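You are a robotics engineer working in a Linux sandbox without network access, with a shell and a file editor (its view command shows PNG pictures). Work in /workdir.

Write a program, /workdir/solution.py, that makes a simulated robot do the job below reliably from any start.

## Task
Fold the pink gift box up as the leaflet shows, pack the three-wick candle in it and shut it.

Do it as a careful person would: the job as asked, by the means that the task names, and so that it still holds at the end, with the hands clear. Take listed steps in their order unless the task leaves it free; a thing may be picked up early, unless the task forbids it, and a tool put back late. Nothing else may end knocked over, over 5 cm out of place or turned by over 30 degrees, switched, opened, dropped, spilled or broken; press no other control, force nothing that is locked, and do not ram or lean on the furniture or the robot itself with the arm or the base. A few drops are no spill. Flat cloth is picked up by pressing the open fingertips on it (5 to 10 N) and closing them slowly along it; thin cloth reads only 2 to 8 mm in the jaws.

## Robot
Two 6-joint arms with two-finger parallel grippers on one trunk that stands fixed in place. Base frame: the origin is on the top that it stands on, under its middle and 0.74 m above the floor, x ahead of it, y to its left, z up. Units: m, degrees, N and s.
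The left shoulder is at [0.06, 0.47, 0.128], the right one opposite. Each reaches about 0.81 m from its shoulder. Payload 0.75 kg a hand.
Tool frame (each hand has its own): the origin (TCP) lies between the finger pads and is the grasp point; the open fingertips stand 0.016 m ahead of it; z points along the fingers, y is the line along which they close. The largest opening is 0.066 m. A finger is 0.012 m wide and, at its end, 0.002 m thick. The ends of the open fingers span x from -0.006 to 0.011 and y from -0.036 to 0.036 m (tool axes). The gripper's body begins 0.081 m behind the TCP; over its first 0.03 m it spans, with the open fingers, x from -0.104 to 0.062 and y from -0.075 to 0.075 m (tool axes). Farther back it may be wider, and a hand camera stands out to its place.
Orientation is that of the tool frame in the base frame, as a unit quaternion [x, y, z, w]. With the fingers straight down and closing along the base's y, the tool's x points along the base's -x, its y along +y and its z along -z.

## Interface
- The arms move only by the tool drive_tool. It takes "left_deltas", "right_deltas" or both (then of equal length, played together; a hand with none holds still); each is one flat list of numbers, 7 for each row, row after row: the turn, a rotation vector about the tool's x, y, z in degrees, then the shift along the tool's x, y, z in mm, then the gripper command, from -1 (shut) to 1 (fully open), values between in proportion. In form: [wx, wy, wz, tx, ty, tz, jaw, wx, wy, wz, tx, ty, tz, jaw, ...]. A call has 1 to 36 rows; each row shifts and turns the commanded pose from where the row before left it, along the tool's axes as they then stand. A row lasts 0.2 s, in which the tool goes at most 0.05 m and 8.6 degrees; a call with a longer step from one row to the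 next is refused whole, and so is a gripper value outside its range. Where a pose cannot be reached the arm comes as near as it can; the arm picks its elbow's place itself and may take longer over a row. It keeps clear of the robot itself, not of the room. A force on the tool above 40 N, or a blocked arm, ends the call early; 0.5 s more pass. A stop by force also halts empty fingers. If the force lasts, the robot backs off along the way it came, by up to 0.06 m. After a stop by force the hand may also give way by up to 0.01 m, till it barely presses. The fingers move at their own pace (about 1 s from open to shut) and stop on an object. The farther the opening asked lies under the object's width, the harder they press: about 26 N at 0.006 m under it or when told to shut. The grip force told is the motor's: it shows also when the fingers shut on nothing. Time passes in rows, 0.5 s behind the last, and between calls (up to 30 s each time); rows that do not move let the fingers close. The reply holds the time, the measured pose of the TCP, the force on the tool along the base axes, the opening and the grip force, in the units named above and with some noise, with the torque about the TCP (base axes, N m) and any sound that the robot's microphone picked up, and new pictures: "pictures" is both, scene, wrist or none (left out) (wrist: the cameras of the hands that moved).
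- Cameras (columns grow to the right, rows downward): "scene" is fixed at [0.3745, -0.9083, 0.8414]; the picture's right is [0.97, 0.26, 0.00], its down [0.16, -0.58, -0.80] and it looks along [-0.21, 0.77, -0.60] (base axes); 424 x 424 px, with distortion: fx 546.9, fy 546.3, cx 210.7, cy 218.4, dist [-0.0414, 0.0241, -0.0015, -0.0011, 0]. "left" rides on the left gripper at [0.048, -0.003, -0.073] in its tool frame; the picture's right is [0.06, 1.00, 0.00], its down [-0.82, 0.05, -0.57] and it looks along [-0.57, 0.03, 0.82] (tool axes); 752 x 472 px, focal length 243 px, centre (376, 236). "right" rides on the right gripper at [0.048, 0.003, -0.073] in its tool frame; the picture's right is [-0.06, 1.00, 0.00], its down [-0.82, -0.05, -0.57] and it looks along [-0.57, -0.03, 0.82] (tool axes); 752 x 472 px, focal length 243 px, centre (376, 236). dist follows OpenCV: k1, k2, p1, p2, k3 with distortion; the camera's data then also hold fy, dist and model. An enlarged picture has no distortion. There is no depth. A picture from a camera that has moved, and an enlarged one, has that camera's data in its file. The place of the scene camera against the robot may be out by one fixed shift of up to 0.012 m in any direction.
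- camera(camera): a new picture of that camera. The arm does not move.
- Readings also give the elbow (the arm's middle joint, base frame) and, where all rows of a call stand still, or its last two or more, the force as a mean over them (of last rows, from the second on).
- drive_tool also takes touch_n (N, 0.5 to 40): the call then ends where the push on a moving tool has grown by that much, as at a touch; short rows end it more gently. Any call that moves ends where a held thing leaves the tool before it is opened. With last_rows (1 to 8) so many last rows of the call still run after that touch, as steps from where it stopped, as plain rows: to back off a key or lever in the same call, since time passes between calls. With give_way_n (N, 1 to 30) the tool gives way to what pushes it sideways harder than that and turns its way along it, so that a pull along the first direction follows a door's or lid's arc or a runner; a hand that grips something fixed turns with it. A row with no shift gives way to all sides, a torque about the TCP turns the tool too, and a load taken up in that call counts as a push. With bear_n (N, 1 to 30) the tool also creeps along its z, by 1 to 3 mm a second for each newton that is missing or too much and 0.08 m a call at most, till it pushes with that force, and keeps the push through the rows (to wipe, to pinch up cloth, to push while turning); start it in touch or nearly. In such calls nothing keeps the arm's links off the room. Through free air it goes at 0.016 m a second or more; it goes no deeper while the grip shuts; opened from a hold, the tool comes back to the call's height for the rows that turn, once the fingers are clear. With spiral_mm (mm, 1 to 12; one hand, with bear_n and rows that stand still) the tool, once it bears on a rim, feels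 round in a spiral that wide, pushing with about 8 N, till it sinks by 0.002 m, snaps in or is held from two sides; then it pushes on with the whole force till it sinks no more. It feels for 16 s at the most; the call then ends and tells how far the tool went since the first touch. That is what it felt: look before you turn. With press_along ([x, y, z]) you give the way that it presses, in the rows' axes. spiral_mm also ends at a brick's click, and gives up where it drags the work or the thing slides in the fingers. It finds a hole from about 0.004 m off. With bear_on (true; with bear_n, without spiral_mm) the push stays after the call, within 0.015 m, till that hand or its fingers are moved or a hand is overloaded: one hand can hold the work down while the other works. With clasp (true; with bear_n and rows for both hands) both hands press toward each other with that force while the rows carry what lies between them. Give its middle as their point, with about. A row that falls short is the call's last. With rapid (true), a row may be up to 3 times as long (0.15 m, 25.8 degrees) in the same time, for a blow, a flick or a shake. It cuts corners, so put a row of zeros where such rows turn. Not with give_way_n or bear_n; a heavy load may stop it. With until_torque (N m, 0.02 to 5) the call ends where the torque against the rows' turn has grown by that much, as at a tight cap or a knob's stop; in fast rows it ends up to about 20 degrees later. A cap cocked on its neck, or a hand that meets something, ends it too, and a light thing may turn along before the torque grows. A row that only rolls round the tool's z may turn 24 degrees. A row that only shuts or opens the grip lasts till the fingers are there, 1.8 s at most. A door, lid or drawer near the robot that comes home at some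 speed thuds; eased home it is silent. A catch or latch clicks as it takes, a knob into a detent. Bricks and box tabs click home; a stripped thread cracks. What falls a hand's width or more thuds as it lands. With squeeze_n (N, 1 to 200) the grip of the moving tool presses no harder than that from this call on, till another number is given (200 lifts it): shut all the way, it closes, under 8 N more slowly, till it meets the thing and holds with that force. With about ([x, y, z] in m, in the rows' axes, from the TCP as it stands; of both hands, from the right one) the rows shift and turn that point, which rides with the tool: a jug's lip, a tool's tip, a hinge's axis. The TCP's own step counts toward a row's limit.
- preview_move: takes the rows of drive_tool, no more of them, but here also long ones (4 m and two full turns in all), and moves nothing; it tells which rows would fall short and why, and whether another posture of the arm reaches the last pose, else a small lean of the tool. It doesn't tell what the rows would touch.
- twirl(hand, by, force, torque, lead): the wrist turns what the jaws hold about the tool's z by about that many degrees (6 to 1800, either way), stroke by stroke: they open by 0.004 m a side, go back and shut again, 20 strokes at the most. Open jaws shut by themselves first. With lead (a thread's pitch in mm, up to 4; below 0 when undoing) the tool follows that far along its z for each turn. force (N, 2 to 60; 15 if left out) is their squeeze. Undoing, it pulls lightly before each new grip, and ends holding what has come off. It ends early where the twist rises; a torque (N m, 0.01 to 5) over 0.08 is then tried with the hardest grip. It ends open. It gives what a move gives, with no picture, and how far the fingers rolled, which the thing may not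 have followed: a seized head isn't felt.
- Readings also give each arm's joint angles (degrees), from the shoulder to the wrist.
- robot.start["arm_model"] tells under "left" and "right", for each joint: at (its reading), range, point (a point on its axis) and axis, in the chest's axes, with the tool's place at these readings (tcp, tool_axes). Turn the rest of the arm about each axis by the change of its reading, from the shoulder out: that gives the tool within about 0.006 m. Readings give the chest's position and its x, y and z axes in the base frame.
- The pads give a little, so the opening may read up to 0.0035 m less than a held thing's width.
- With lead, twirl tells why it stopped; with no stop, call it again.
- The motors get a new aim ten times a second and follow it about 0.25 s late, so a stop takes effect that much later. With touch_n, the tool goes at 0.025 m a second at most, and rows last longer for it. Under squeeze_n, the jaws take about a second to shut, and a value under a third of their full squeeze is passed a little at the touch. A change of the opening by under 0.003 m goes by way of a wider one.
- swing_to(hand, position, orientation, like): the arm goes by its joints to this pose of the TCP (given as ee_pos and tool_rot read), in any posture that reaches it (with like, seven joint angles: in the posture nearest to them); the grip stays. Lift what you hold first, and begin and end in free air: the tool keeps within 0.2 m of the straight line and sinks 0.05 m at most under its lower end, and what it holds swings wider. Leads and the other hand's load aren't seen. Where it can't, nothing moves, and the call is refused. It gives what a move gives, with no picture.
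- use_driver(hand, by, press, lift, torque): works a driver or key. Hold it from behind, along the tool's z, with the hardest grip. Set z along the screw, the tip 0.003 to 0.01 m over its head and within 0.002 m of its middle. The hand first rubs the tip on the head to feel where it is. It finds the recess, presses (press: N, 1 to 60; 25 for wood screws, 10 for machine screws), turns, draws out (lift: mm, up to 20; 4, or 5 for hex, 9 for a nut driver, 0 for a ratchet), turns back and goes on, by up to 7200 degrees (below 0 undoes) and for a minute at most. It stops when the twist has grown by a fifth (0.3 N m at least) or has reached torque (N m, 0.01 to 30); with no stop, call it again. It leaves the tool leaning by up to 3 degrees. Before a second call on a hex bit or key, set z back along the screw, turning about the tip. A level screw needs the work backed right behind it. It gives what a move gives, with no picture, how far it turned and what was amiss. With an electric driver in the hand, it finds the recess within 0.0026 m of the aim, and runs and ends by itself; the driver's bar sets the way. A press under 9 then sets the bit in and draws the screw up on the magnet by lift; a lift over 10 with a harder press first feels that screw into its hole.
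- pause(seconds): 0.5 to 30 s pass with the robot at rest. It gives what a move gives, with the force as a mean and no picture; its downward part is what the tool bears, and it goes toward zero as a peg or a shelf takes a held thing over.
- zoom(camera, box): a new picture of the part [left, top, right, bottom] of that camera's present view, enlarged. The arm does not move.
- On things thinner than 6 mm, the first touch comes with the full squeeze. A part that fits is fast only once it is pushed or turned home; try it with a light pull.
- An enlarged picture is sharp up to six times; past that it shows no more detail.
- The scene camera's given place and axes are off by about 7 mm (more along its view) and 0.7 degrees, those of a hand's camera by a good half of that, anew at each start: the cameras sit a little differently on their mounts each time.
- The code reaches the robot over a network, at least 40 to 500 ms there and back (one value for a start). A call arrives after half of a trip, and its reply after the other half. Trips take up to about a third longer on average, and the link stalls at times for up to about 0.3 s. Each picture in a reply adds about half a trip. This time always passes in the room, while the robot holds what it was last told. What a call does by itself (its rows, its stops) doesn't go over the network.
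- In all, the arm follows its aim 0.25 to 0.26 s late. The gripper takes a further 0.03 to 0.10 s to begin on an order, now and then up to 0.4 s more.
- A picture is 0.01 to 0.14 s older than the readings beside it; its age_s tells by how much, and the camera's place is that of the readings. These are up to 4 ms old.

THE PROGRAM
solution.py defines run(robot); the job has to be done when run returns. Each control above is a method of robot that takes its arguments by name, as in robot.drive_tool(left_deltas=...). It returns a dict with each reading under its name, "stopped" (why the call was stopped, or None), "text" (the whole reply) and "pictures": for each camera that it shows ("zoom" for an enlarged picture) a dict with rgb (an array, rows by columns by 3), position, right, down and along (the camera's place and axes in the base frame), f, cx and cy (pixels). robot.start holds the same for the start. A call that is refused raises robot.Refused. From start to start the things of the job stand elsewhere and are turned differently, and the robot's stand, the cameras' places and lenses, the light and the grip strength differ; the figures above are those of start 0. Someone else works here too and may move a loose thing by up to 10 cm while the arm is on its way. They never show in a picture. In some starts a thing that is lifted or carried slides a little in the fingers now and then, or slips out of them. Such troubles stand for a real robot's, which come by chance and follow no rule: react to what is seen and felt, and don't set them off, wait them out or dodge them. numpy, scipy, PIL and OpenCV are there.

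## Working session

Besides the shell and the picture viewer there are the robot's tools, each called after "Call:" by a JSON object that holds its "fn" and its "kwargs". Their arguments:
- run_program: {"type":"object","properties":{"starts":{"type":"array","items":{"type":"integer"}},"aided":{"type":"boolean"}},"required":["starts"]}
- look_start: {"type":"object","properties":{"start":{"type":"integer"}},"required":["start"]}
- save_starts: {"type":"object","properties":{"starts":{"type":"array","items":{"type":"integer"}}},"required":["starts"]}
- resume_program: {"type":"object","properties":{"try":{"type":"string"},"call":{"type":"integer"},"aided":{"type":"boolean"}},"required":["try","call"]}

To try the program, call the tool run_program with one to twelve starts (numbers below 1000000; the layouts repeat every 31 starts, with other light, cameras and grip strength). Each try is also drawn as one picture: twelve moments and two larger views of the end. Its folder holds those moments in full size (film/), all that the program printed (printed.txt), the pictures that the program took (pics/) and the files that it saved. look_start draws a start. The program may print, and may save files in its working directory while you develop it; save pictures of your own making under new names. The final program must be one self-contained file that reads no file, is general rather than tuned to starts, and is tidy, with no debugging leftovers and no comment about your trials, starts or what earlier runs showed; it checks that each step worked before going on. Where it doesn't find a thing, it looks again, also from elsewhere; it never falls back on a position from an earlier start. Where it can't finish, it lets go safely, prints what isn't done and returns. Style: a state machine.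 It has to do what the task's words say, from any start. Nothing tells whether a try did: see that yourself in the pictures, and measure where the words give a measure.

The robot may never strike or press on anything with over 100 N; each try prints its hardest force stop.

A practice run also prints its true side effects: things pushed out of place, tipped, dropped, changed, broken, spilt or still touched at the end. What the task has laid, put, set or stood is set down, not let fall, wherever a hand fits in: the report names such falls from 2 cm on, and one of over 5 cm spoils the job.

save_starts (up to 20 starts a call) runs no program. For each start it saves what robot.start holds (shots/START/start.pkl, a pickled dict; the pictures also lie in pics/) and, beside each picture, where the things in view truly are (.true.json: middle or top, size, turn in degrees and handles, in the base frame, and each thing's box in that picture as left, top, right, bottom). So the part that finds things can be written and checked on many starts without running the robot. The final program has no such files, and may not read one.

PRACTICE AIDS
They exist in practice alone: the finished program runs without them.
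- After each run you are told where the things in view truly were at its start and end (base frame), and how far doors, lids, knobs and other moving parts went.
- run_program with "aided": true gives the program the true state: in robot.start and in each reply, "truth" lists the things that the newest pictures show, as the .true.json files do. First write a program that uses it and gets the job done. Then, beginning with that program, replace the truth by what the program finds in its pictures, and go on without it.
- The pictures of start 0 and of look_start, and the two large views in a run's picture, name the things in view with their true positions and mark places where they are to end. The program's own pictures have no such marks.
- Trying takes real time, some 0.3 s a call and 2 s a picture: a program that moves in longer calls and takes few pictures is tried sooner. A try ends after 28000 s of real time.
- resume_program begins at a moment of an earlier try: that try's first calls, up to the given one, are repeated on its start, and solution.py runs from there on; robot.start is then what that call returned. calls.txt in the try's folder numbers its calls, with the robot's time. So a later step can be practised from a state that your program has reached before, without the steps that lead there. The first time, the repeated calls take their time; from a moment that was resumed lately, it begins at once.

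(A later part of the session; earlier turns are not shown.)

```bash
cd /workdir && sed -n 1,400p src/f_steps.py
```

```text
# ----------------------------------------------------------------------------------------- steps: the flat blank

WALLS = {'front': 1, 'back': -1}
STATION = {'front': place(172, -10, 8), 'back': place(217, -45, 48)}
BENCH = place(215, 0, 0)
TOURS = ([Aim((30, 150, 120), lean(0, 25, 90), 66), Aim((-10, 140, 105), lean(-15, 33, 55), 66),
          Aim((50, 135, 110), lean(20, 15, 120), 66), Aim((0, 135, 115), lean(3, 6, 175), 66),
          Aim((0, 140, 100), lean(-14, 25, 215), 66)],
         [Aim((40, 140, 100), lean(22, 30, 110), 66), Aim((30, 125, 90), lean(0, 5, 150), 66),
          Aim((-10, 130, 85), lean(10, 40, 190), 66), Aim((10, 120, 90), lean(-12, 15, 225), 66),
          Aim((20, 125, 100), lean(4, 30, 262), 66)])


def find_blank(rig):
    rig.rest(*sorted(HANDS, key=lambda hand: rig.now(hand).point[1]))
    middle = Box(BENCH, FLAT)
    views = rig.hand_views(HANDS) + [rig.scene_view(middle.face_points(), 200)]
    rig.believe(search_box(middle, views, 208, 180))
    rig.survey(TOURS[min(len(rig.blanks), 1)])


def survey_again(rig):
    rig.survey(TOURS[1])


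def drag_blank(rig):
    """Slides the blank to where its front wall is raised, with a fingertip on each side wall."""
    start = heading(rig.frame)
    goal = place(*STATION['front'][:2, 3], start + np.clip(heading(STATION['front']) - start, -60, 60))
    spread = np.clip(125 * np.tan(rad(start + heading(goal)) / 2), -40, 40)
    aims = {hand: Aim((spread * SIDE[hand], 125, 3), lean(20, 8), 0) for hand in HANDS}
    for hand in HANDS:
        rig.swing(hand, aims[hand].by(0, 0, 120))
    rig.confirm(RIGHT)
    rig.go_both({hand: aim.by(0, 0, 12) for hand, aim in aims.items()})
    pressed = {hand: aim.pressing(5) for hand, aim in aims.items()}
    rig.go_both(pressed, step=6)
    rig.ride(pressed, goal)
    rig.go_both({hand: aim.by(*(aim.point - rig.reached(hand).point)[:2], 0) for hand, aim in pressed.items()}, step=6)
    ends = {hand: aim.but(point=(*rig.reached(hand).point[:2], 3)) for hand, aim in aims.items()}
    rig.go_both({hand: aim.by(0, 0, 14) for hand, aim in ends.items()}, step=12)
    rig.go_both({hand: aim.by(0, 0, 120) for hand, aim in ends.items()})
    rig.look()


def straddle(pin, tilt, gap=66):
    """The inner fingertip at pin, the outer one gap farther out and raised by tilt."""
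    return Aim(pin + vec(0, cos(tilt), sin(tilt)) * gap / 2, tool_axes((0, sin(tilt), -cos(tilt)), -X), gap)


def tip_heights(rig, hand):
    """Heights of the inner and the outer fingertip."""
    aim = rig.reached(hand)
    half = aim.axes[:, 1] * np.sign(aim.axes[1, 1]) * aim.gap / 2
    return aim.point[2] - half[2], aim.point[2] + half[2]


def flip_ear(rig, wall, hand=RIGHT):
    """Pins a flat wall with one finger and turns its ear up by the edge with the other, so that it stays raised."""
    pin = vec(74 * WALLS[wall], 75, 0)
    aim = straddle(pin + 6.6 * Z, -5.7)
    rig.swing(hand, aim.by(0, 0, 70))
    rig.confirm(hand)
    rig.glide(hand, aim.by(0, 0, 7))
    rig.touch(hand, aim)
    table = tip_heights(rig, hand)[1]
    aim = straddle(pin + (table + 3) * Z, 1)
    rig.go(hand, aim.by(0, 0, 6), step=6, turn=3)
    rig.touch(hand, aim)
    pin[2] = tip_heights(rig, hand)[0]
    level, rig.table_level = deg((table + .2 - pin[2]) / 66), pin[2] - 3
    for attempt in range(2):
        if attempt:
            rig.go(hand, straddle(pin, level).by(0, 0, 40))
            rig.glide(hand, straddle(pin, level).by(0, 0, 7))
            rig.go(hand, straddle(pin, level), step=4)
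        rig.go(hand, straddle(pin, level).pressing(8), step=4, turn=1)
        rig.play({hand: [rig.placed(hand, straddle(pin, level, 60).pressing(8).but(gap=40))] * 5}, squeeze_n=4.5)
        gap = rig.arms[hand].opening
        if gap > 50:
            rig.go(hand, *(straddle(pin, tilt, gap - less).pressing(8).but(gap=40) for tilt, less in ((19, 1), (38, 3))),
                   step=3, turn=2.5)
        held, aim = rig.arms[hand].opening >= 46, rig.now(hand).pressing(0).but(gap=66)
        rig.play({hand: [rig.placed(hand, aim.by(0, 0, rise)) for rise in (0, 0, 4, 8)]}, squeeze_n=200)
        rig.go(hand, aim.drawn_back(15).by(0, 0, 18), straddle(pin + 60 * Z, 10), step=15)
        if held:
            break
    rig.look({f'{hand} {wall} ear': 20 if held else 8})


def fingertip(corner, axes, gap, side, push=(0, 0, 0)):
    """The aim at which the fingertip on the side v = side has its lowest corner there."""
    point = corner - axes[:, 1] * np.sign(axes[1, 1] * side) * gap / 2 + axes[:, 0] * 5.5 * np.clip(axes[2, 0] * 8, -1, 1)
    return Aim(point, axes, gap, push)


def poke(corner, axes, way, force=0):
    """The aim at which the shut fingertips' corner that leads along the way is there, pushing with that force."""
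    return Aim(corner - axes[:, :2] @ (np.clip(way @ axes[:, :2] * 5, -1, 1) * (5.5, 1.5)), axes, 0, force * way)


def wall_ways(wall, angle):
    """The way up a wall at this angle, and the way that it moves as it is raised farther."""
    sign = WALLS[wall]
    return vec(sign * cos(angle), 0, sin(angle)), vec(-sign * sin(angle), 0, cos(angle))


def on_ear(rig, wall, angle, gap=0, force=0):
    """The fingers astride the ear of a wall at this angle; the ear turns as the wall rises, to spare the wrist."""
    up, onward = wall_ways(wall, angle)
    ear, skew = np.interp(angle, (0, 30, 90, 135, 153), (48, 43, 0, -25, -35)), 26.5 - WALLS[wall] / 2
    along = Y * cos(ear) + onward * sin(ear)
    return Aim(vec(54 * WALLS[wall], 85, 1.5 + rig.table_level) + 24 * up + 14 * along,
               tool_axes(-along * cos(skew) - up * sin(skew), -up), gap).pressing(force)


def raise_wall(rig, wall, hand=RIGHT):
    """Takes a wall by its raised ear and folds it well past upright, so that it springs back to about upright."""
    other, pinch = OTHER[hand], on_ear(rig, wall, 0)

    def under(v, height):
        return fingertip(vec(78 * WALLS[wall], v, rig.table_level + height), pinch.axes, 32, 1)

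    rig.swing(hand, under(150, 45), wrist_up=True)
    pin = Aim((5, 0, 4), slant(70, 25, -150 if wall == 'front' else -125), 0)
    rig.swing(other, pin.by(10, 30, 120))
    rig.glide(other, pin.by(0, 0, 60), pin.by(0, 0, 10))
    rig.go(other, pin, pin.pressing(7), step=6)
    rig.confirm(hand)
    rig.glide(hand, under(150, 6))
    rig.go(hand, under(142, 2), under(120, 2.5), pinch.but(gap=20), step=5)
    rig.go(hand, pinch, step=10)
    rig.lift_off(other, 90, (40, 160, 40))
    if rig.arms[hand].opening < .8:
        raise Trouble(f'the ear of the {wall} wall is not between the fingers')
    rig.go(hand, *(on_ear(rig, wall, angle, force=2) for angle in (15, 30, 45, 60, 75, 90, 105, 120, 130)),
           on_ear(rig, wall, 138, force=4), step=6, turn=4)
    if wall == 'back' and rig.arms[hand].opening > .8:
        return press_back_wall(rig, hand)
    rig.go(hand, *(on_ear(rig, wall, angle, force=force) for angle, force in ((142, 5), (135, 3), (110, 2), (88, 2))),
           step=8, turn=5)
    aim = on_ear(rig, wall, 88, gap=30)
    rig.go(hand, aim, aim.drawn_back(40), aim.drawn_back(45).by(0, 0, 60), step=12)
    rig.look({wall: 75, f'{hand} {wall} ear': 0, f'{other} {wall} ear': 0})


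def press_back_wall(rig, hand):
    """Presses the back wall, which this hand holds folded over, on down with both hands, and lets it come back."""
    other = OTHER[hand]
    axes = {hand: lean(-10, 24, 250), other: lean(-6, 16, 205)}

    def on_wall(angle, axes, force=0, off=0):
        up, onward = wall_ways('back', angle)
        return poke(vec(-54, 48, 1.5) + 45 * up - onward * (1.5 + off), axes, onward).pressing(force)

    def following(angle):
        return lean(np.interp(angle, (95, 150), (-33, -10)), np.interp(angle, (95, 150), (0, 24)), 250)

    rig.swing(other, on_wall(136, axes[other]).by(20, 60, 100))
    rig.glide(other, on_wall(136, axes[other], off=12))
    rig.go(other, on_wall(138, axes[other], 3), step=5)
    aim = rig.now(hand).pressing(0).but(gap=24)
    rig.go(hand, aim, aim.drawn_back(35), aim.drawn_back(45).by(0, 0, 60), step=12)
    rig.swing(hand, on_wall(138, axes[hand]).by(-20, 50, 100))
    rig.glide(hand, on_wall(138, axes[hand], off=10))
    for angle, force in ((150, 6), (158, 9), (152, 2), (164, 9), (150, 3)):
        rig.go_both({each: on_wall(angle, axes[each], force) for each in HANDS}, step=4)
    rig.lift_off(other, 80, (110, 120, 40))
    rig.go(hand, *(on_wall(angle, following(angle), 1) for angle in (135, 120, 105)), on_wall(92, following(92)),
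           on_wall(85, following(85), off=12), step=8)
    aim = on_wall(85, following(85), off=20)
    rig.go(hand, aim.by(0, 10, 30), aim.by(-10, 130, 50).but(axes=lean(-15, 0, 250)),
           aim.by(80, 170, 70).but(axes=lean(0, 10, 250)))
    rig.look({'back': 87, f'{hand} back ear': -14, f'{other} back ear': -14})


# ---------------------------------------------------------------------------------------- steps: ears and sides

def let_go(rig):
    hand, rig.holder = rig.holder, None
    if hand:
        aim = rig.now(hand).pressing(0)
        loose = aim.but(gap=30).by(4, 0, 0)
        rig.go(hand, aim, loose, loose.drawn_back(60).by(4, 0, 0), loose.drawn_back(100).by(30, 50, 0), step=20)
        rig.rest(hand)


def hold(rig, hand, goal=BENCH):
    """Slides the box to the goal and holds it down there: by its front wall or, once it is packed, by a side."""
    late = rig.packed
    grip = Aim((22, 85, 42), lean(25, 0), 0) if late else Aim((54, 38, 29.5), lean(0, 25, 270), 0)
    if rig.holder != hand:
        let_go(rig)
        out = 0 if late else 28 * cos(rig.box.angles['front'])
        astride = grip.by(out, 0, 0).but(gap=30 if late else 44)
        rig.swing(hand, astride.drawn_back(100))
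        rig.confirm(hand)
        rig.glide(hand, astride.drawn_back(40), astride)
        rig.go(hand, grip.by(out / 2, 0, 0), step=14)
        if rig.arms[hand].opening < .8:
            raise Trouble('the wall is not between the fingers')
        rig.holder = hand
    elif apart(rig.frame, goal) < 25:
        return
    if not late or apart(rig.frame, goal) > 20:
        rig.ride({hand: grip}, goal)
    rig.go(hand, grip.by(0, 0, -1).pressing(6), step=4)
    rig.look({} if late else {'front': 90})


def apart(frame, other):
    """By about how much the box's walls stand elsewhere in one frame than in the other."""
    return norm(offset(frame, other) * (1, 1, 0, 0, 0, 2))


def slide_to_back_station(rig):
    """Slides the box to where its lid clears the robot's trunk as the back wall rises."""
    hold(rig, RIGHT, STATION['back'])
    let_go(rig)
    rig.look({'front': 75})


def fold_ear(rig, hand, wall):
    """Pushes an ear in, well past its place, and lets it come back."""
    hold(rig, OTHER[hand])
    up, inward = wall_ways(wall, rig.box.angles[wall])

    def behind(angle, force=0, reach=34, off=5):
        def at(*values):
            return np.interp(angle, (-35, 0, 75, 150), values)

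        axes = (lean(at(24, 20, 5, -10), at(15, 15, 22, 14)) if wall == 'front' else
                lean(at(2, 8, 24, 33), at(40, 38, 31, 20), at(235, 220, 203, 180)))
        back = Y * sin(angle) - inward * cos(angle)
        return Aim(vec(54 * WALLS[wall], 85, 1.5) + 22 * up + reach * (Y * cos(angle) + inward * sin(angle)) + off * back,
                   axes, 0, -force * back * (1, 1, 0))

    rig.swing(hand, Aim((60, 160, 110), lean(20, 15), 0))
    if wall == 'front':
        rig.glide(hand, behind(-35, 0, 38, 20).by(0, 0, 60), behind(-35, 0, 38, 15))
    else:
        rig.glide(hand, behind(0, 0, 78, 22).by(60, 0, 30), behind(0, 0, 76, 22).by(0, 0, 10), behind(-35, 0, 70, 12),
                  behind(-35, 0, 40, 12))
    rig.work(hand, *(behind(angle, .7) for angle in (-30, 0, 30, 60, 90, 115, 135, 150 if wall == 'front' else 160)), step=9)
    rig.work(hand, behind(120), behind(90), behind(80, off=22), step=14)
    rig.go(hand, behind(80, off=40).by(0, 0, 50), behind(80, off=70).by(20, 0, 90))
    rig.look({f'{hand} {wall} ear': 85, wall: rig.box.angles[wall]})


def right_back_wall(rig, hand):
    """Pulls the back wall upright by its ear, so that the ear leaves room for the side to roll over it."""
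    hold(rig, OTHER[hand])

    def by_ear(wall, ear, gap, force=0):
        up, onward = wall_ways('back', wall)
        along = Y * cos(ear) + onward * sin(ear)
        return Aim(vec(-54, 85, 1.5) + 33 * up + 27 * along, tool_axes(-up * cos(33) - along * sin(33), -along), gap,
                   force * onward)

    wall, ear = rig.box.angles['back'], rig.box.angles[f'{hand} back ear']
    astride = by_ear(wall, ear, 26)
    rig.swing(hand, astride.drawn_back(80).by(20, 30, 0))
    rig.glide(hand, astride.drawn_back(45), astride)
    rig.go(hand, astride.but(gap=0), step=20)
    if rig.arms[hand].opening < .8:
        raise Trouble('the ear of the back wall is not between the fingers')
    rig.work(hand, by_ear((wall + 90) / 2, 91, 0, 1), by_ear(94, 91, 0, 2), step=4, turn=3)
    loose = by_ear(92, 86, 24)
    rig.go(hand, loose, loose.drawn_back(50), loose.drawn_back(70).by(10, 60, 10), step=14)
    rig.look({'back': 88, f'{hand} back ear': 84})


def on_side(outer, top, inner, reach, force=0, gap=50, side=-1, along=0):
    """A fingertip on the back of a side's inner wall, so far from its crease, with the three creases at these angles."""
    angle = outer + top + inner
    corner = vec(np.interp(angle, (0, 120, 200, 270), (22, 17, 16, 8)),
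                 88.3 + 53 * cos(outer) + 6.8 * cos(outer + top) + reach * cos(angle) + 2 * sin(angle),
                 1.5 + 53 * sin(outer) + 6.8 * sin(outer + top) + reach * sin(angle) - 2 * cos(angle))
    axes = lean(np.interp(angle, (30, 80, 190, 250), (12, 26, 25, 19)),
                np.interp(angle, (40, 80, 120, 180, 235), (45, 40, 22, 12, 4)))
    return fingertip(corner, axes, gap, side,
                     force * vec(0, -sin(angle), cos(angle)) + along * vec(0, cos(angle), sin(angle)))


def side_creases(hand, *angles):
    return dict(zip((f'{hand} outer', f'{hand} top', f'{hand} inner'), angles))


def raise_side(rig, hand):
    """Tips the box by its front wall to get a finger under a side, and folds that side up and over."""
    other = OTHER[hand]
    hold(rig, other)
    lift, shift = (20, 0) if rig.seated else (30, -4)
    grip = rig.now(other)

    def scoop(angle, depth, rise):
        axes = on_side(angle, 0, 0, 0).axes
        return fingertip(vec(22, 88.3 + 110 * cos(angle), 110 * sin(angle) + rise) + axes[:, 2] * depth, axes, 50, 1)

    def tipped(share):
        return grip.by(shift * share, 0, (lift + 1) * share).pressing(6 * (share < .15))

    start = scoop(0, 19, 16)
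    rig.swing(hand, start.by(0, 28, 90))
    rig.glide(hand, start.by(0, 28, 4))
    rig.go(other, tipped(1), step=8)
    rig.go(hand, start, step=6)
    way = rig.path(hand, [scoop(8, 18, 12), scoop(16, 17, 7), scoop(24, 16, 2), scoop(32, 15, 0)], 6, 4)
    rig.play({hand: way, other: [rig.placed(other, tipped(share)) for share in np.linspace(1, 0, len(way) + 1)[1:]]})
    rig.work(hand, *(on_side(*stage, gap=40, side=1) for stage in (
        (45, 4, 4, 32, 1), (65, 5, 5, 33, 1), (86, 8, 7, 34, 1), (90, 25, 9, 35, 2), (90, 55, 9, 36, 2))), step=6)
    rig.work(hand, *(on_side(*stage, gap=40, side=1) for stage in ((85, 35, 3, 38), (60, 25, 0, 42), (40, 18, 0, 66))),
             step=14)
    rig.go(hand, rig.now(hand).by(0, 30, 40))
    rig.look(side_creases(hand, 47, 22, 2))


def on_outer_wall(angle, force=0, off=0):
    """The outer fingertip on a side's outer wall at this angle, the inner one over the rest of that side."""
    up, inward = vec(0, cos(angle), sin(angle)), vec(0, -sin(angle), cos(angle))
    return fingertip(vec(16, 88.3, 1.5) + 44 * up - (1.5 + off) * inward, lean(25, np.interp(angle, (45, 90), (40, 25))),
                     66, 1, force * inward)


def roll_side(rig, hand):
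    """Rolls a raised side's inner wall over the ears and squeezes it down against the outer wall."""
    hold(rig, OTHER[hand])
    outer, top, inner = (rig.box.angles[name] for name in side_creases(hand, 0, 0, 0))
    if top + inner < 70:
        outer, top = min(outer, 60), min(top, 30)
        way = [on_side(*stage) for stage in ((outer - 15, top - 4, 0, 66), (outer - 5, top - 2, 0, 34), (60, 35, 3, 32, 1),
                                             (86, 50, 6, 33, 1), (90, 70, 10, 35, 2))]
    else:
        way = [on_outer_wall(outer, off=10).drawn_back(45), on_outer_wall(outer, off=8), on_outer_wall((outer + 90) / 2, 1),
               on_outer_wall(90, 2)]
    rig.swing(hand, way[0].by(0, 20, 50))
    rig.glide(hand, way[0])
    rig.heard = ''
    rig.work(hand, *way[1:], on_side(90, 90, 12, 37, 2, 48), on_side(90, 90, 30, 39, 2, 44), step=6)
    for inner, gap in ((48, 37), (64, 28), (76, 20)):
        rig.go(hand, on_side(90, 90, inner, 40, 2 * cos(inner), gap, along=2 * sin(inner)), step=5)
    close_side(rig, hand)


def close_side(rig, hand):
    """Squeezes the side that is between the fingers shut, and rocks the hand inward to draw its tabs into their slots."""
    aim = on_side(90, 90, 90, 40, 0, 10, along=3)
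    for gap in (10, 0):
        rig.go(hand, aim.but(gap=gap), step=5)
    rig.go(hand, aim.but(gap=0, axes=rot(X * rad(11)) @ aim.axes).pressing(4), turn=3)
    aim = rig.now(hand).pressing(0).but(gap=40)
    rig.go(hand, aim, aim.by(0, 0, 90), aim.by(20, 70, 110), step=14)
    rig.pressed.discard(hand)
    rig.look({**side_creases(hand, 90, 80, 100), 'back': 86})


def squeeze_side(rig, hand):
    """Squeezes a side again whose tabs have missed their slots."""
    hold(rig, OTHER[hand])
    aim = on_side(90, 90, 90, 40, 0, 10).but(gap=36)
    rig.swing(hand, aim.by(20, 30, 110))
    rig.glide(hand, aim.by(10, 0, 60), aim)
    close_side(rig, hand)


def seat_side(rig, hand):
    """Presses on a side's ridge until its tabs click into the floor."""
    aim = Aim((8, 82.5, 57), lean(16, 0, 270), 0)
    if rig.holder == hand:
        let_go(rig)
    rig.swing(hand, aim.by(25, 30, 70))
    rig.confirm(hand)
    rig.glide(hand, aim.by(0, 0, 10))
    for force in (5, 10, 13):
        rig.go(hand, aim.pressing(force), step=4)
        if force > 5 and 'click' in rig.heard:
            break
    rig.lift_off(hand, 50, (30, 60, 30))
    (rig.seated if 'click' in rig.heard else rig.pressed).add(hand)
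    rig.look(side_creases(hand, 90, 88, 92))


# ------------------------------------------------------------------------------------------- steps: the candle

CANDLE_RIM = oblong(CANDLE[0], CANDLE[1], 12)[0]
WORK_AREA = vec((-99, 100), (50, 120), (90, 220), (140, 222), (150, 300), (200, 340), (400, 340), (400, -370),
                (140, -370), (120, -285), (50, -280), (-99, -150))
ON_TABLE, IN_HAND = (20, 20, 1.5, .7, .7, 10), (10, 10, 4, 4, 4, 3)


def find_candle(rig, near=None):
    """Finds the candle on the table, with a hand's camera from one place after another."""
    let_go(rig)
    spots = [(130, 280 * SIDE[hand]) for hand in HANDS] + [(200, 150), (200, -150), (60, 200), (60, -200)]
    for x, y in ([near[:2, 3]] if near is not None else []) + spots:
        hand, rig.frame = LEFT if y > 0 else RIGHT, np.eye(4)
        rig.rest(OTHER[hand])
        lookout = Aim((max(x, 100) + 60, np.clip(abs(y), 200, 260), 150), lean(10, 0, 0), 66)
        rig.swing(hand, lookout)
        rig.go(hand, lookout)
```

```bash
cd /workdir && sed -n 400,725p src/f_steps.py; cat src/z_debug.py; cat dev/data.py
```

```text
        rig.go(hand, lookout)
        around = pose(origin=(x, y, CANDLE[2]))
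        views = rig.hand_views([hand]) + [rig.scene_view(carry(around, CANDLE_RIM), 150)]
        rig.frame = rig.box.frame
        rig.candle = align_candle(search_candle(around, views, 168), views, ON_TABLE)
        if rig.candle is not None:
            return
    raise Trouble('the candle is not to be seen')


def grip_place(hand, top):
    """Place and turn of a candle with this top; of its two turns, the one that is easier on the hand's wrist."""
    x, y = top[:2, 3]
    easy = deg(np.arctan2(SHOULDER[hand][1] - y, SHOULDER[hand][0] - x)) - 90 * SIDE[hand]
    return vec(x, y, easy + (heading(top) - easy + 90) % 180 - 90)


def candle_hand(rig):
    return LEFT if rig.candle[1, 3] > 0 else RIGHT


def spare_reach(hand, top):
    """By how much a candle is far enough from the arm's foot for the hand, which is wide across it, to grip it."""
    away = top[:2, 3] - SHOULDER[hand][:2]
    return norm(away) - 142 - 45 * min(1, 1.5 * abs(unit(away) @ top[:2, 0]))


def sight_candle(rig, hand, near, slack=ON_TABLE):
    """The candle's top as this hand's camera shows it close to where it is expected; None if it is not there."""
    views = rig.hand_views([hand])
    top = align_candle(near, views, slack)
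    if top is None:
        top = align_candle(search_candle(near, views, 16), views, slack)
    return top if top is not None and norm(offset(top, near)[:2]) < 18 else None


def draw_candle_out(rig):
    """Slides a candle that stands too near the arm's foot outward, with the fingertips on its top."""
    let_go(rig)
    hand = candle_hand(rig)
    away = rig.candle[:2, 3] - SHOULDER[hand][:2]
    rig.frame = place(*rig.candle[:2, 3], deg(np.arctan2(away[1], away[0])))
    press = Aim((12, 0, rig.candle[2, 3] - 1), lean(10, 0), 0)
    rig.swing(hand, press.by(0, 0, 110))
    rig.glide(hand, press.by(0, 0, 40).but(gap=66))
    if sight_candle(rig, hand, rig.candle) is not None:
        rig.glide(hand, press.by(0, 0, 10))
        rig.go(hand, press.pressing(11), press.by(208 - norm(away), 0, 0).pressing(11), step=5)
    rig.lift_off(hand, 100)
    find_candle(rig, rig.candle)


def take_candle(rig, hand):
    """Grips the candle across its middle and lifts it a little; tells whether it did, else it finds the candle anew."""
    let_go(rig)
    seen = rig.candle
    rig.frame = place(*grip_place(hand, seen))
    grip = Aim((0, 0, seen[2, 3] - 20), lean(0, 0, 90), 66)
    rig.swing(hand, grip.by(0, 0, 120))
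    for height in (60, 32):
        rig.glide(hand, grip.by(0, 0, height))
        seen = sight_candle(rig, hand, seen)
        if seen is None:
            break
        turn = heading(rig.frame)
        rig.frame = place(*seen[:2, 3], turn + (heading(seen) - turn + 90) % 180 - 90)
    else:
        rig.go(hand, grip.by(0, 0, 26), grip, step=6)
        if rig.reached(hand).point[2] < grip.point[2] + 7:
            rig.go(hand, grip.but(gap=0), step=40)
            rig.go(hand, grip.but(gap=0).by(0, 0, 14), step=6)
            if has_candle(rig, hand):
                rig.candle, rig.carrier = None, hand
                return True
            rig.go(hand, grip.but(gap=0), grip, step=10)
    rig.go(hand, grip.by(0, 0, 130))
    find_candle(rig, rig.candle)
    return False


def has_candle(rig, hand):
    return abs(rig.arms[hand].opening - CANDLE[1] + 1) < 5


def carry_candle(rig, hand, *goals):
    """Takes the candle that the hand holds low over the table through these places and turns."""
    carried = rig.now(hand)
    for goal in goals:
        rig.ride({hand: carried}, place(*goal))
        if not has_candle(rig, hand):
            raise Trouble('the candle has slipped out of the fingers')


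def set_candle_down(rig):
    """Sets the candle down on the table where the hand is, or beside the box if it is over that."""
    hand, rig.carrier = rig.carrier, None
    if hand and has_candle(rig, hand):
        rig.frame = rig.box.frame
        aim = rig.now(hand)
        if rig.seated and aim.point[1] < 170:
            rig.go(hand, aim.but(point=(*aim.point[:2], 90)), aim.but(point=(20, 200, 90)), step=14)
            aim = rig.now(hand)
        down = aim.but(point=(*aim.point[:2], 13))
        rig.go(hand, down.by(0, 0, 12), step=14)
        rig.go(hand, down, step=4)
        rig.go(hand, down.but(gap=66), down.but(gap=66).by(0, 0, 120), step=20)


def distance_to(outline, points):
    """The least distance of the points from the outline; below zero inside it."""
    return -max(cv2.pointPolygonTest(outline.astype('f4'), (float(x), float(y)), True) for x, y in points[:, :2])


def room_for(rig, frame):
    """How far a candle there would be from where the blank is yet to slide, and from where the hands work later."""
    rim, start = carry(frame, CANDLE_RIM), rig.box.frame
    way = [nudged(start, offset(STATION['front'], start) * share) for share in np.linspace(0, 1, 5)]
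    swept = np.vstack([carry(each, RIM[::6]) for each in way])
    return norm(swept[:, None, :2] - np.vstack([rim, frame[None, :3, 3]])[:, :2], axis=2).min(), distance_to(WORK_AREA, rim)


def candle_in_the_way(rig):
    from_blank, from_work = room_for(rig, rig.candle)
    return from_blank < 14 if len(rig.blanks) < 2 and not at_station(rig, 'front') else from_work < 0


def at_station(rig, wall):
    return apart(rig.box.frame, STATION[wall]) < 18


def park_candle(rig):
    """Sets the candle down clear of the blank and, if it can be, of the work."""
    hand = candle_hand(rig)
    shoulder = SHOULDER[hand]

    def merit(frame):
        rim = carry(frame, CANDLE_RIM)
        if (spare_reach(hand, frame) < 5 or norm(rim[:, :2] - shoulder[:2], axis=1).min() < 115
                or not -50 < rim[:, 0].min() < rim[:, 0].max() < 278):
            return -np.inf
        from_blank, from_work = room_for(rig, frame)
        return 20 * min(from_blank, 24) + 2 * np.clip(from_work, -60, 20) + min(spare_reach(hand, frame), 30) + min(frame[0, 3], 30)

    spot = max(places_around(place(110, shoulder[1] * .7, 0), 140, 20, 75, 15), key=merit)
    if take_candle(rig, hand):
        start, end = vec(*rig.frame[:2, 3], heading(rig.frame)), grip_place(hand, spot)
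        carry_candle(rig, hand, (start + end) / 2, end)
        set_candle_down(rig)
        find_candle(rig, spot)
        rig.look()


def pack_candle(rig):
    """Sets the candle down in the box, leaning the hand clear of the lid."""
    hand, box = candle_hand(rig), rig.box.frame
    if not take_candle(rig, hand):
        return
    x, y, _ = carry(box, (20, 255 * SIDE[hand], 0))
    carry_candle(rig, hand, (rig.frame[0, 3], max(rig.frame[1, 3], y, key=abs), heading(rig.frame)), (x, y, heading(box)))
    rig.frame = box
    inside = Aim((0, 0, 21), lean(8, 0, 90), 0)
    rig.go(hand, inside.by(20, 185, 68), step=14)
    rig.go(hand, inside.by(20, 0, 68), step=14)
    top = rig.placed(hand, Aim(rig.reached(hand).point + 20 * Z, rot(Y * rad(8)), 0))
    top = sight_candle(rig, hand, pose(top.axes, top.point), IN_HAND) if has_candle(rig, hand) else None
    if top is None:
        raise Trouble('the candle has slipped out of the fingers')
    rig.confirm(hand)
    aside = carry(inverse(box), top[:3, 3])[1] * SIDE[hand] - rig.reached(hand).point[1]
    inside = inside.by(0, -aside, 0)
    rig.go(hand, inside.by(0, 0, 62), inside.by(0, 0, 10), step=14, turn=5)
    rig.go(hand, inside.by(0, 0, -1), step=4)
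    inside, rig.carrier = inside.but(gap=59), None
    rig.go(hand, inside, step=20)
    rig.go(hand, inside.by(4, 0, 30), inside.by(20, 0, 70), step=14)
    top = sight_candle(rig, hand, box @ pose(origin=(0, 0, CANDLE[2] + 3)))
    rig.go(hand, inside.by(40, 150, 110))
    rig.candle, rig.packed = top, top is not None
    rig.look({'lid': 0})


# ---------------------------------------------------------------------------------------------- steps: the lid

TUCK_IN = 108
SHUT = {'lid': 91, 'tuck': 88, 'back': 90, 'front': 85}
FLAPS = {'wing': ('left wing', (-172, 107, 1.5), 18), 'tuck': ('tuck', (-237, 10, 1.5), 43)}


def bend_flap(rig, hand, flap):
    """Pinches a flap of the lid and turns it about its crease, which is too stiff to be pushed against the loose lid."""
    hold(rig, OTHER[hand])
    panel, spot, skew = FLAPS[flap]
    crease = panel.replace(LEFT, hand)

    def pinch(angle, gap=0):
        frame = folded({**rig.box.angles, panel: angle})[NAMES.index(panel)]
        return Aim(spot, tool_axes((cos(skew), -sin(skew), 0), -Y), gap).within(frame)

    first = rig.box.angles[crease]
    astride = pinch(first, 32)
    rig.swing(hand, astride.drawn_back(90))
    rig.glide(hand, astride.drawn_back(50), astride)
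    rig.go(hand, pinch(first), step=20)
    if rig.arms[hand].opening < .8:
        raise Trouble(f'the {crease} is not between the fingers')
    rig.go(hand, *map(pinch, np.linspace(first, 108, 6)), pinch(80), pinch(58), step=8, turn=5)
    loose = pinch(54, 28)
    rig.go(hand, loose, loose.drawn_back(55), loose.drawn_back(85).by(0, 20, 10), step=14)
    rig.look({crease: 54})


def lid_frame(tip, back=90):
    """Takes aims written for an upright lid to the lid as it is when tipped forward by so much."""
    lid = NAMES.index('lid')
    return folded({**FLAT, 'back': back, 'lid': tip})[lid] @ inverse(folded({**FLAT, 'back': 90})[lid])


def on_wing(angle, reach=33, off=0):
    """One fingertip behind a wing at this angle, the other behind the lid."""
    tip = vec(-54 + reach * sin(angle) - (2 + off) * cos(angle), 77 + reach * cos(angle) + (2 + off) * sin(angle),
              np.interp(angle, (30, 120, 170), (98, 102, 112)))
    gap = np.interp(angle, (0, 90, 165), (16, 8, 1.5)) + max(0, tip[0] + 54)
    return Aim(tip - X * gap / 2, lean(0, np.interp(angle, (0, 150), (34, 54)), 270), gap)


def fold_wing(rig, hand):
    """Rolls a bent wing over until it nearly lies on the lid, so that it springs back to a right angle."""
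    hold(rig, OTHER[hand])
    angles = rig.box.angles
    lid, first = lid_frame(angles['lid'], angles['back']), np.clip(angles[f'{hand} wing'] - 10, 0, 90)
    start = on_wing(first, 33, 18).within(lid)
    rig.swing(hand, start.by(50, 80, 55))
    rig.glide(hand, start.by(0, 50, 20), start)
    rig.work(hand, *(on_wing(angle).within(lid).but(push=2 * vec(cos(angle), -sin(angle), 0))
                     for angle in (first, 60, 78, 96, 115) if angle >= first),
             *(on_wing(*stage).within(lid) for stage in ((135, 34), (152, 38), (165, 45))))
    rig.go(hand, *(on_wing(*stage).within(lid) for stage in ((150, 36), (130, 36), (100, 38), (90, 38, 14))), step=10)
    rig.go(hand, on_wing(90, 38, 40).within(lid).by(0, 10, 25), on_wing(90, 38, 60).within(lid).by(60, 20, 40))
    rig.look({f'{hand} wing': 90})


def astride_lid(turn):
    """The hand's axes, turned forward by so much from along an upright lid, and the way to its front finger."""
    return rot(Y * rad(turn)) @ lean(0, 18, 90), vec(cos(turn), 0, -sin(turn))


def on_tuck(angle, off=0):
    """One fingertip on the tuck flap of an upright lid, the other behind the lid."""
    reach, turn, spare = (np.interp(angle, (40, 85, 110), values) for values in ((34, 32, 30), (-5, -26, -36), (14, 10, 0)))
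    tip = vec(-54 + reach * sin(angle) - (1.5 + off) * cos(angle), 8, 159.2 + reach * cos(angle) + (1.5 + off) * sin(angle))
    axes, across = astride_lid(turn)
    gap = max(0, tip[0] + 55.5) / across[0] + spare
    return Aim(tip - across * gap / 2, axes, gap, vec(1.1, 0, -2.2) * ramp(angle, 60, 108))


def on_lid(tip, force=0):
    """The back fingertip on the lid, which is tipped by so much, and the other one well ahead of the box."""
    axes, across = astride_lid(6 - tip)
    return Aim(vec(-55.5, 8, 128.5) + 30 * across, axes, 60).within(lid_frame(tip)).pressing(force)


def fold_tuck(rig, hand):
    """Folds the tuck flap in under the lid, which tips as it does so, and holds it; gives the angle to aim at for that."""
    let_go(rig)
    angles = rig.box.angles
    lid, first = lid_frame(angles['lid'], angles['back']), np.clip(angles['tuck'] - 8, 30, 64)
    start = on_tuck(first, 16).within(lid).pressing(0)
    rig.swing(hand, start.by(50, 60, 60))
    rig.confirm(hand)
    rig.glide(hand, start.by(0, 0, 25), start)
    tip, fold = angles['lid'] + 24, TUCK_IN + 4
    rig.go(hand, on_tuck(first).within(lid),
           *(on_tuck(angle).within(lid_frame(tip - less)) for angle, less in ((68, 20), (82, 14), (96, 8))), step=7)
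    rig.holder = hand
    for _ in range(3):
        rig.go(hand, on_tuck(fold).within(lid_frame(tip)), step=5)
        rig.look({'lid': tip, 'tuck': TUCK_IN - 3, 'back': 89})
        if min(rig.box.angles[f'{side} wing'] for side in HANDS) < 75:
            break
        if rig.box.angles['tuck'] > TUCK_IN - 4:
            return fold
        fold += min(TUCK_IN - rig.box.angles['tuck'], 10)
    raise Trouble('the flaps of the lid are not folded in')


def shut_lid(rig, hand):
    """Lowers the lid until its flaps are in the box, which a fingertip on a side steadies, and presses it home."""
    def lowered(fold, tip):
        return on_tuck(fold).but(push=(1.4, 0, -2.6)).within(lid_frame(tip))

    fold, other, ridge = fold_tuck(rig, hand), OTHER[hand], Aim((20, 86, 56), lean(0, 35), 0)
    rig.holder = None
    rig.swing(other, ridge.by(10, 60, 70))
    rig.glide(other, ridge.by(0, 0, 10))
    rig.go(other, ridge.pressing(6), step=4)
    for more in (0, 8, 16):
        rig.go(hand, *(lowered(fold + more, tip) for tip in (45, 58, 68, 78)), step=7, turn=3)
        if rig.reached(hand).point[2] < rig.now(hand).point[2] + 15:
            break
        rig.go(hand, lowered(fold + more, 56), step=7, turn=3)
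    else:
        raise Trouble('the flaps of the lid do not go into the box')
    rig.go(hand, on_lid(76, 2), step=5, turn=5)
    press_home(rig, hand)
    rig.lift_off(other, 40, (0, 60, 40))
    rig.look(SHUT)


def press_home(rig, hand):
    rig.go(hand, on_lid(84, 3), on_lid(91, 6), step=5)
    rig.lift_off(hand, 70, (20, 120, 30))


def press_lid(rig, hand):
    """Presses a lid home whose flaps are in the box."""
    let_go(rig)
    rig.swing(hand, on_lid(74).by(20, 40, 90))
    rig.confirm(hand)
    rig.glide(hand, on_lid(74).by(0, 0, 20))
    press_home(rig, hand)
    rig.look(SHUT)




# ==DEBUG==
import pickle, time, sys, traceback, base64
LOG = open('log.txt', 'w')
REC = open('rec.pkl', 'wb')
SNAP = open('snaps.pkl', 'wb')
OPT = dict(truth=False, stop=None, state=None, film=())
TN = {'front wall': 'front', 'back wall': 'back', 'lid': 'lid', 'tuck flap': 'tuck'}
for _a, _b in (('right', 'left'), ('left', 'right')):
    for _c, _d in (('front ear', 'front ear'), ('back ear', 'back ear'), ('lid wing', 'wing'), ('outer wall', 'outer'), ('wall top', 'top'), ('inner wall', 'inner')):
        TN[_a + ' ' + _c] = _b + ' ' + _d
class D: n = 0; t = 0; ang = {}; box = candle = None; g = None; fresh = {}; step = ''
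def log(*a): print(f'[{D.n} {D.t:.0f}s]', *a, file=LOG, flush=True)
def short(k): return ''.join(w[0].upper() if w in HANDS else w[0] if len(k.split()) == 3 and w != 'ear' else w[:3] for w in k.split())
def angs(a, ref=None, lim=3): return ' '.join(f'{short(k)}={a[k]:.0f}' for k in a if abs(a[k] - (ref or FLAT)[k]) > lim)
def xyh(F): return np.round([*F[:2, 3], heading(F)], 1).tolist()
def tplace(t): return place(*np.array(t['centre'][:2]) * 1000, t['yaw'] - 90) if t else np.eye(4)
def take_truth(r):
    for t in r.get('truth') or ():
        k = t['name'].replace('pink gift box ', '')
        if k in TN: D.ang[TN[k]] = t['now']; D.fresh[TN[k]] = D.n
        elif k == 'pink gift box': D.box = t
        elif 'candle' in k: D.candle = t
_call = Mover.call
def call(g, control, **k):
    if control == 'drive_tool' and 'pictures' not in k and any(f in D.step for f in OPT['film']): k['pictures'] = 'scene'; film = True
    else: film = False
    f = sys._getframe(1); names = []
    while f: names.append(f.f_code.co_name); f = f.f_back
    if control == 'drive_tool' and set(names) & set(OPT.get('split', '').split(',')) and 'glide' not in names and 'look' not in names and 'hold' not in names and 'let_go' not in names and names.count('call') < 2:
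        keys = [x for x in k if x.endswith('_deltas')]; rows = int(OPT.get('rows', 3)) * 7
        for i in range(0, len(k[keys[0]]), rows):
            r = call(g, control, **{**k, 'pictures': 'wrist', **{x: k[x][i:i + rows] for x in keys}})
            log('        at', *[f'{h[0]}{g.reached(h).point.round().astype(int).tolist()}' for h in HANDS])
            if r['stopped']: break
        return r
    D.n += 1
    r = _call(g, control, **k); D.t = r.get('t', D.t); before = dict(D.ang); take_truth(r)
    for c, p in (r.get('pictures') or {}).items(): p['file'] = f'{D.n:03d}_{c}'
    if r['stopped']: log('   STOP', sys._getframe(2).f_code.co_name, r['stopped'][:120])
    for line in r['text'].split('\n'):
        if 'heard' in line: log('  ', line[:100])
    if control in ('drive_tool', 'swing_to'):
        f = sys._getframe(1)
        while f and ('rig' not in f.f_locals or f.f_code.co_name[0] == '<'): f = f.f_back
        at = f and f'{f.f_code.co_name}:{f.f_lineno}'; moved = [h for h in HANDS if h + '_deltas' in k or k.get('hand') == h]
        pickle.dump(dict(kind='move', n=D.n, at=at, ang=dict(D.ang), tbox=D.box, tcandle=D.candle, frame=g.box and g.box.frame, hands={h: (a.tool(a.q), a.opening) for h, a in g.arms.items()}), REC)
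        if control == 'drive_tool':
            box = xyh(tplace(D.box)); shifted = norm(np.subtract(box, getattr(D, 'lastbox', box))) > 1.9; D.lastbox = box
            log('     .', at, angs(D.ang, {**FLAT, **before}, 1.4), f'box{box}' if shifted else '', *[f"| {h[0]} g{g.arms[h].opening:.0f} e{(g.reached(h).point - g.now(h).point).round().astype(int).tolist()} F{np.round(r[h + '_ft_force']).astype(int).tolist()}".replace(', ', ',') for h in moved])
    return r
Mover.call = call
_vinit = View.__init__
def vinit(v, picture, camera, slack): _vinit(v, picture, camera, slack); v.file = picture.get('file', '000_scene'); v.first = camera.copy()
View.__init__ = vinit
def record(kind, views, **k):
    g = D.g
    pickle.dump(dict(kind=kind, n=D.n, step=D.step, views=[(v.file, v.first, v.slack[::3], v.focal, v.centre + .5) for v in views], ang=dict(D.ang), fresh=dict(D.fresh), tbox=D.box, tcandle=D.candle,
                     candle=g.candle, packed=g.packed, holder=g.holder, hands={h: (a.tool(a.q), a.opening) for h, a in g.arms.items()}, **k), REC); REC.flush()
_track = track
def track(box, views, unsure, *a, **k):
    t0 = time.process_time(); prior = box
    if OPT['truth'] and D.ang:
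        found = _track(box.bent({n: v for n, v in D.ang.items() if D.fresh[n] >= D.n - 4}), views, (), *a, **k)
        if found and D.box and (norm(offset(found.frame, tplace(D.box))[:2]) > 16 or abs(offset(found.frame, tplace(D.box))[5]) > 5): found = None
        if found: found = found.bent({n: v for n, v in D.ang.items() if D.fresh[n] >= D.n - 4})
    else: found = _track(box, views, unsure, *a, **k)
    record('track', views, frame=prior.frame, angles=dict(prior.angles), unsure=list(unsure), found=found and (found.frame, found.angles))
    log('  track', len(views), 'prior', xyh(prior.frame), 'got', found and xyh(found.frame), 'true', xyh(tplace(D.box)), f'cpu {time.process_time() - t0:.1f}',
        '\n        true', angs(D.ang, {**FLAT, **getattr(D, 'told', {})}, 1.5), '| off', found and D.ang and angs({n: found.angles[n] - D.ang[n] for n in D.ang}, None, 3))
    D.told = dict(D.ang)
    return found
_alc = align_candle
def align_candle(top, views, *a, **k):
    found = _alc(top, views, *a, **k); record('candle', views, frame=top, found=found)
    log('  candle', 'got', found is not None and xyh(found), found is not None and round(found[2, 3]), 'true', D.candle and (xyh(tplace(D.candle)), D.candle['centre'][2], D.candle['tilt']))
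    return found
_cal = Rig.calibrate
def calibrate(g, sightings, blanks):
    out = _cal(g, sightings, blanks)
    log('  calib', len(sightings), out[1].astype(int), xyh(out[0][-1]), 'true', xyh(tplace(D.box)), *[f'{h[0]} {deg(a.bias).round(1)} {a.shift.round(1)}' for h, a in g.arms.items()])
    return out
Rig.calibrate = calibrate
_next = next_step
def next_step(g):
    s = _next(g); D.step = ' '.join([s[0].__name__, *map(str, s[1:])]) if s else 'end'; log('==', D.step)
    st = {k: v for k, v in vars(g).items() if k not in ('robot', 'overview', 'arms', 'box', 'sightings')}
    st.update(arms={h: {**vars(a), 'aim': vars(a.aim)} for h, a in g.arms.items()}, box=g.box and vars(g.box), sightings=[vars(x) for x in g.sightings],
              over=(g.overview.camera, g.overview.focal, g.overview.centre), n=D.n, ang=D.ang, fresh=D.fresh, step=D.step)
    pickle.dump(st, SNAP); SNAP.flush()
    D.steps = getattr(D, 'steps', 0) + 1
    if s and OPT['stop'] and OPT['stop'] in D.step or D.steps > int(OPT.get('steps', 999)): return None
    return s
_rinit = Rig.__init__
def rinit(g, robot):
    D.g = g
    if not OPT['state']:
        _rinit(g, robot); take_truth(robot.start); log('start', xyh(tplace(D.box)), 'candle', xyh(tplace(D.candle)), 'scene', g.given_scene[:3, 3].round()); return
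    st = pickle.loads(base64.b64decode(OPT['state'])); D.n, D.ang, D.fresh = st.pop('n'), st.pop('ang'), st.pop('fresh'); st.pop('step')
    camera, focal, centre = st.pop('over'); g.overview = View(dict(rgb=np.zeros((424, 424, 3), 'u1'), f=focal, cx=centre[0] + .5, cy=centre[1] + .5), camera, (0, 0))
    vars(g).update(st); g.robot = robot; g.box = g.box and Box(**g.box); g.sightings = [Sighting(**x) for x in g.sightings]
    for h, v in list(g.arms.items()):
        a = g.arms[h] = Arm.__new__(Arm); vars(a).update(v); a.aim = Aim(**a.aim)
    for k, v in OPT.get('attrs', {}).items(): vars(g).setdefault(k, v)
Rig.__init__ = rinit
_print = print
def print(*a, **k):
    if 'file' not in k: log('PRINT', *a)
    else: _print(*a, **k)
_run = run
def run(robot):
    try: _run(robot)
    except Exception: log('CRASH', traceback.format_exc())
    log('finished', angs(D.ang))
"records of a run with their pictures resolved"
import glob,json,pickle,numpy as np,cv2,os
def recs(d):
    f=open(d+'/rec.pkl','rb')
    while True:
        try: yield pickle.load(f)
        except Exception: return
def load(d):
    files={c:sorted(glob.glob(f'{d}/pics/*_{c}.json'),key=lambda p:int(os.path.basename(p).split('_')[0])) for c in('left','right','zoom')}
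    at={c:0 for c in files}; out=[]; known={}
    for r in recs(d):
        if r['kind']=='move': continue
        r['files']=[]; r['dir']=d
        for name,cam,slack,f,c in r['views']:
            k=name.split('_')[1]
            while name not in known:
                p=files[k][at[k]]; at[k]+=1; j=json.load(open(p)); j=j.get('camera',j) if not 'position' in j else j
                if os.path.basename(p).startswith('000'): continue
                if (abs(j['f']-f)<.01 and abs(j['cx']-c[0])<.01 and abs(j['cy']-c[1])<.01) if k=='zoom' else (np.linalg.norm(np.array(j['position'])*1000-cam[:3,3])<40 and np.dot(j['along'],cam[:3,2])>.985 and np.dot(j['right'],cam[:3,0])>.985): known[name]=p[:-4]+'png'
            r['files'].append(known[name])
        out.append(r)
    return out
def views(r,View):
    return [View(dict(rgb=cv2.imread(p)[...,::-1],f=f,cx=c[0],cy=c[1]),cam.copy(),tuple(slack)) for p,(_,cam,slack,f,c) in zip(r['files'],r['views'])]
```

```bash
cd /workdir && grep -n "==\|PRINT\|STOP\|candle" runs/079_start3/log.txt | cut -c1-170 | tail -50; tail -22 runs/079_start2/log.txt | cut -c1-200
```

```text
447:[413 876s]   candle got [238.8, 193.7, 0.3] 33 true ([244.0, 194.0, -180.0], 0.017, 0)
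448:[414 878s]      . take_candle:1389   | l g66 e[0,0,0] F[1,-1,5]
449:[415 880s]      . take_candle:1391   | l g52 e[0,0,-2] F[-2,4,3]
450:[416 882s]      . take_candle:1392   | l g52 e[1,-1,-1] F[0,0,-10]
451:[417 884s]      . carry_candle:1410   | l g52 e[1,0,-2] F[6,-8,-4]
452:[418 885s]      . carry_candle:1410   | l g52 e[-1,0,-2] F[7,-8,-4]
453:[419 887s]      . pack_candle:1483   | l g52 e[0,-1,0] F[-5,9,-5]
454:[420 891s]      . pack_candle:1484   | l g52 e[0,1,-4] F[-7,16,-5]
455:[421 892s]      . sight_candle:1351   | l g52 e[0,0,-4] F[-6,17,-5]
456:[421 892s]   candle got [238.7, -6.6, -0.1] 106 true ([240.0, -7.0, 179.0], 0.089, 8)
457:[422 893s]      . pack_candle:1489   | l g52 e[0,0,-3] F[-6,15,-4]
460:[422 893s] PRINT pack_candle - the box has moved
461:[422 893s] == recover
462:[423 897s]      . set_candle_down:1422   | l g52 e[3,1,-5] F[6,-10,-2]
463:[424 899s]      . set_candle_down:1425   | l g52 e[1,1,-2] F[1,-2,2]
464:[425 901s]      . set_candle_down:1426   | l g52 e[1,2,3] F[0,-1,19]
465:[426 905s]      . set_candle_down:1427   | l g66 e[5,0,0] F[-1,-1,-7]
471:[431 911s] == find_candle
472:[433 915s]      . find_candle:1322   | l g66 e[0,1,-1] F[-2,3,-5]
473:[434 916s]      . find_candle:1324   | l g66 e[0,1,-1] F[-1,1,-4]
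474:[435 916s]   candle got [237.1, 196.1, 0.3] 34 true ([243.0, 195.0, -180.0], 0.017, 0)
475:[435 916s] == pack_candle
476:[437 921s]      . take_candle:1382   | l g66 e[1,0,-1] F[1,-1,4]
477:[438 922s]      . sight_candle:1351   | l g66 e[1,0,-1] F[1,-2,4]
478:[438 922s]   candle got [237.0, 195.1, 0.4] 33 true ([243.0, 195.0, -180.0], 0.017, 0)
479:[439 924s]      . take_candle:1382   | l g66 e[0,0,0] F[1,0,4]
480:[440 925s]      . sight_candle:1351   | l g66 e[0,0,0] F[2,0,5]
481:[440 925s]   candle got [237.1, 195.3, 0.3] 33 true ([243.0, 195.0, -180.0], 0.017, 0)
482:[441 928s]      . take_candle:1389   | l g66 e[0,0,-1] F[1,-2,5]
483:[442 930s]      . take_candle:1391   | l g51 e[0,0,-2] F[3,-5,10]
484:[443 931s]      . take_candle:1392   | l g51 e[1,-2,-2] F[0,0,-9]
485:[444 933s]      . carry_candle:1410   | l g51 e[0,0,-3] F[5,-9,-3]
486:[445 934s]      . carry_candle:1410   | l g51 e[0,1,-2] F[5,-5,-6]
487:[446 936s]      . pack_candle:1483   | l g51 e[0,-1,0] F[-6,8,-4]
488:[447 940s]      . pack_candle:1484   | l g51 e[1,1,-3] F[-6,16,-6]
489:[448 941s]      . sight_candle:1351   | l g51 e[0,0,-3] F[-6,16,-5]
490:[448 941s]   candle got [239.1, -6.3, 0.1] 107 true ([241.0, -6.0, -180.0], 0.091, 8)
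491:[449 942s]      . pack_candle:1489   | l g51 e[0,0,-3] F[-6,15,-4]
494:[449 942s] PRINT pack_candle - the box has moved
495:[449 942s] == recover
496:[450 946s]      . set_candle_down:1422   | l g51 e[2,1,-4] F[6,-10,-1]
497:[451 948s]      . set_candle_down:1425   | l g51 e[0,2,-1] F[1,-1,3]
498:[452 950s]      . set_candle_down:1426   | l g51 e[0,1,2] F[1,-1,19]
499:[453 954s]      . set_candle_down:1427   | l g66 e[4,1,1] F[0,-2,-6]
505:[458 960s] == find_candle
506:[460 964s]      . find_candle:1322   | l g66 e[-1,2,-3] F[-1,0,-4]
507:[461 965s]      . find_candle:1324   | l g66 e[0,1,-3] F[-1,0,-4]
508:[462 965s]   candle got [237.2, 195.5, 1.0] 34 true ([243.0, 195.0, -180.0], 0.017, 0)
509:[462 965s] == pack_candle
510:[462 965s] PRINT Not done: pack_candle
        true tuc=105 | off 
[396 879s]      . shut_lid:1615   | l g0 e[1,0,0] F[-6,9,2]
[397 880s]      . shut_lid:1616   | l g0 e[-1,4,-3] F[1,4,15]
[398 882s]    STOP go stopped in row 3 (right hand): the held thing left the tool; the commanded pose is now the measured one
[398 882s]      . shut_lid:1618 lid=23  | r g33 e[-31,-2,71] F[5,10,6]
[399 883s]      . shut_lid:1618   | l g0 e[-1,4,-3] F[3,-1,7]
[400 884s]    STOP play stopped in row 3 (right hand): the held thing left the tool; the commanded pose is now the measured one
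[400 884s]      . shut_lid:1618 lid=25  | r g33 e[-29,-2,69] F[6,10,6]
[401 885s]      . shut_lid:1618   | l g0 e[-1,3,-3] F[-1,2,5]
[402 889s]      . shut_lid:1618 lid=65 tuc=131  | r g32 e[-4,-4,12] F[-8,-13,2]
[403 892s]      . shut_lid:1624 lid=68 tuc=101 box[216.0, -12.0, 2.0] | r g61 e[-5,-3,5] F[5,13,2]
[404 894s]      . press_home:1631 lid=85 tuc=94  | r g60 e[-1,1,5] F[0,2,6]
[405 895s]      . press_home:1632   | r g60 e[1,-2,7] F[-1,-2,-9]
[406 898s]      . press_home:1632   | r g60 e[-2,-2,7] F[8,9,2]
[407 900s]      . shut_lid:1626   | l g0 e[3,-2,6] F[0,-1,-9]
[408 901s]      . shut_lid:1626   | l g0 e[1,0,5] F[7,-9,-1]
[411 906s]      . shut_lid:1627   | l g53 e[0,0,-5] F[4,-4,-4] | r g66 e[0,0,-2] F[4,3,-2]
[412 906s]   track 3 prior [217.1, -11.0, 0.3] got [220.3, -11.4, 2.0] true [216.0, -12.0, 2.0] cpu 0.2 
        true lid=85 tuc=93 | off 
[412 906s] == end
[412 906s] PRINT The candle is packed and the box is shut.
[412 906s] finished Lfear=89 Rinn=89 Linn=90 Ltop=90 Rtop=90 Lout=90 fro=87 Lbear=90 Rfear=89 bac=91 Rout=90 Rbear=90 lid=85 Rwin=89 tuc=93 Lwin=89
```

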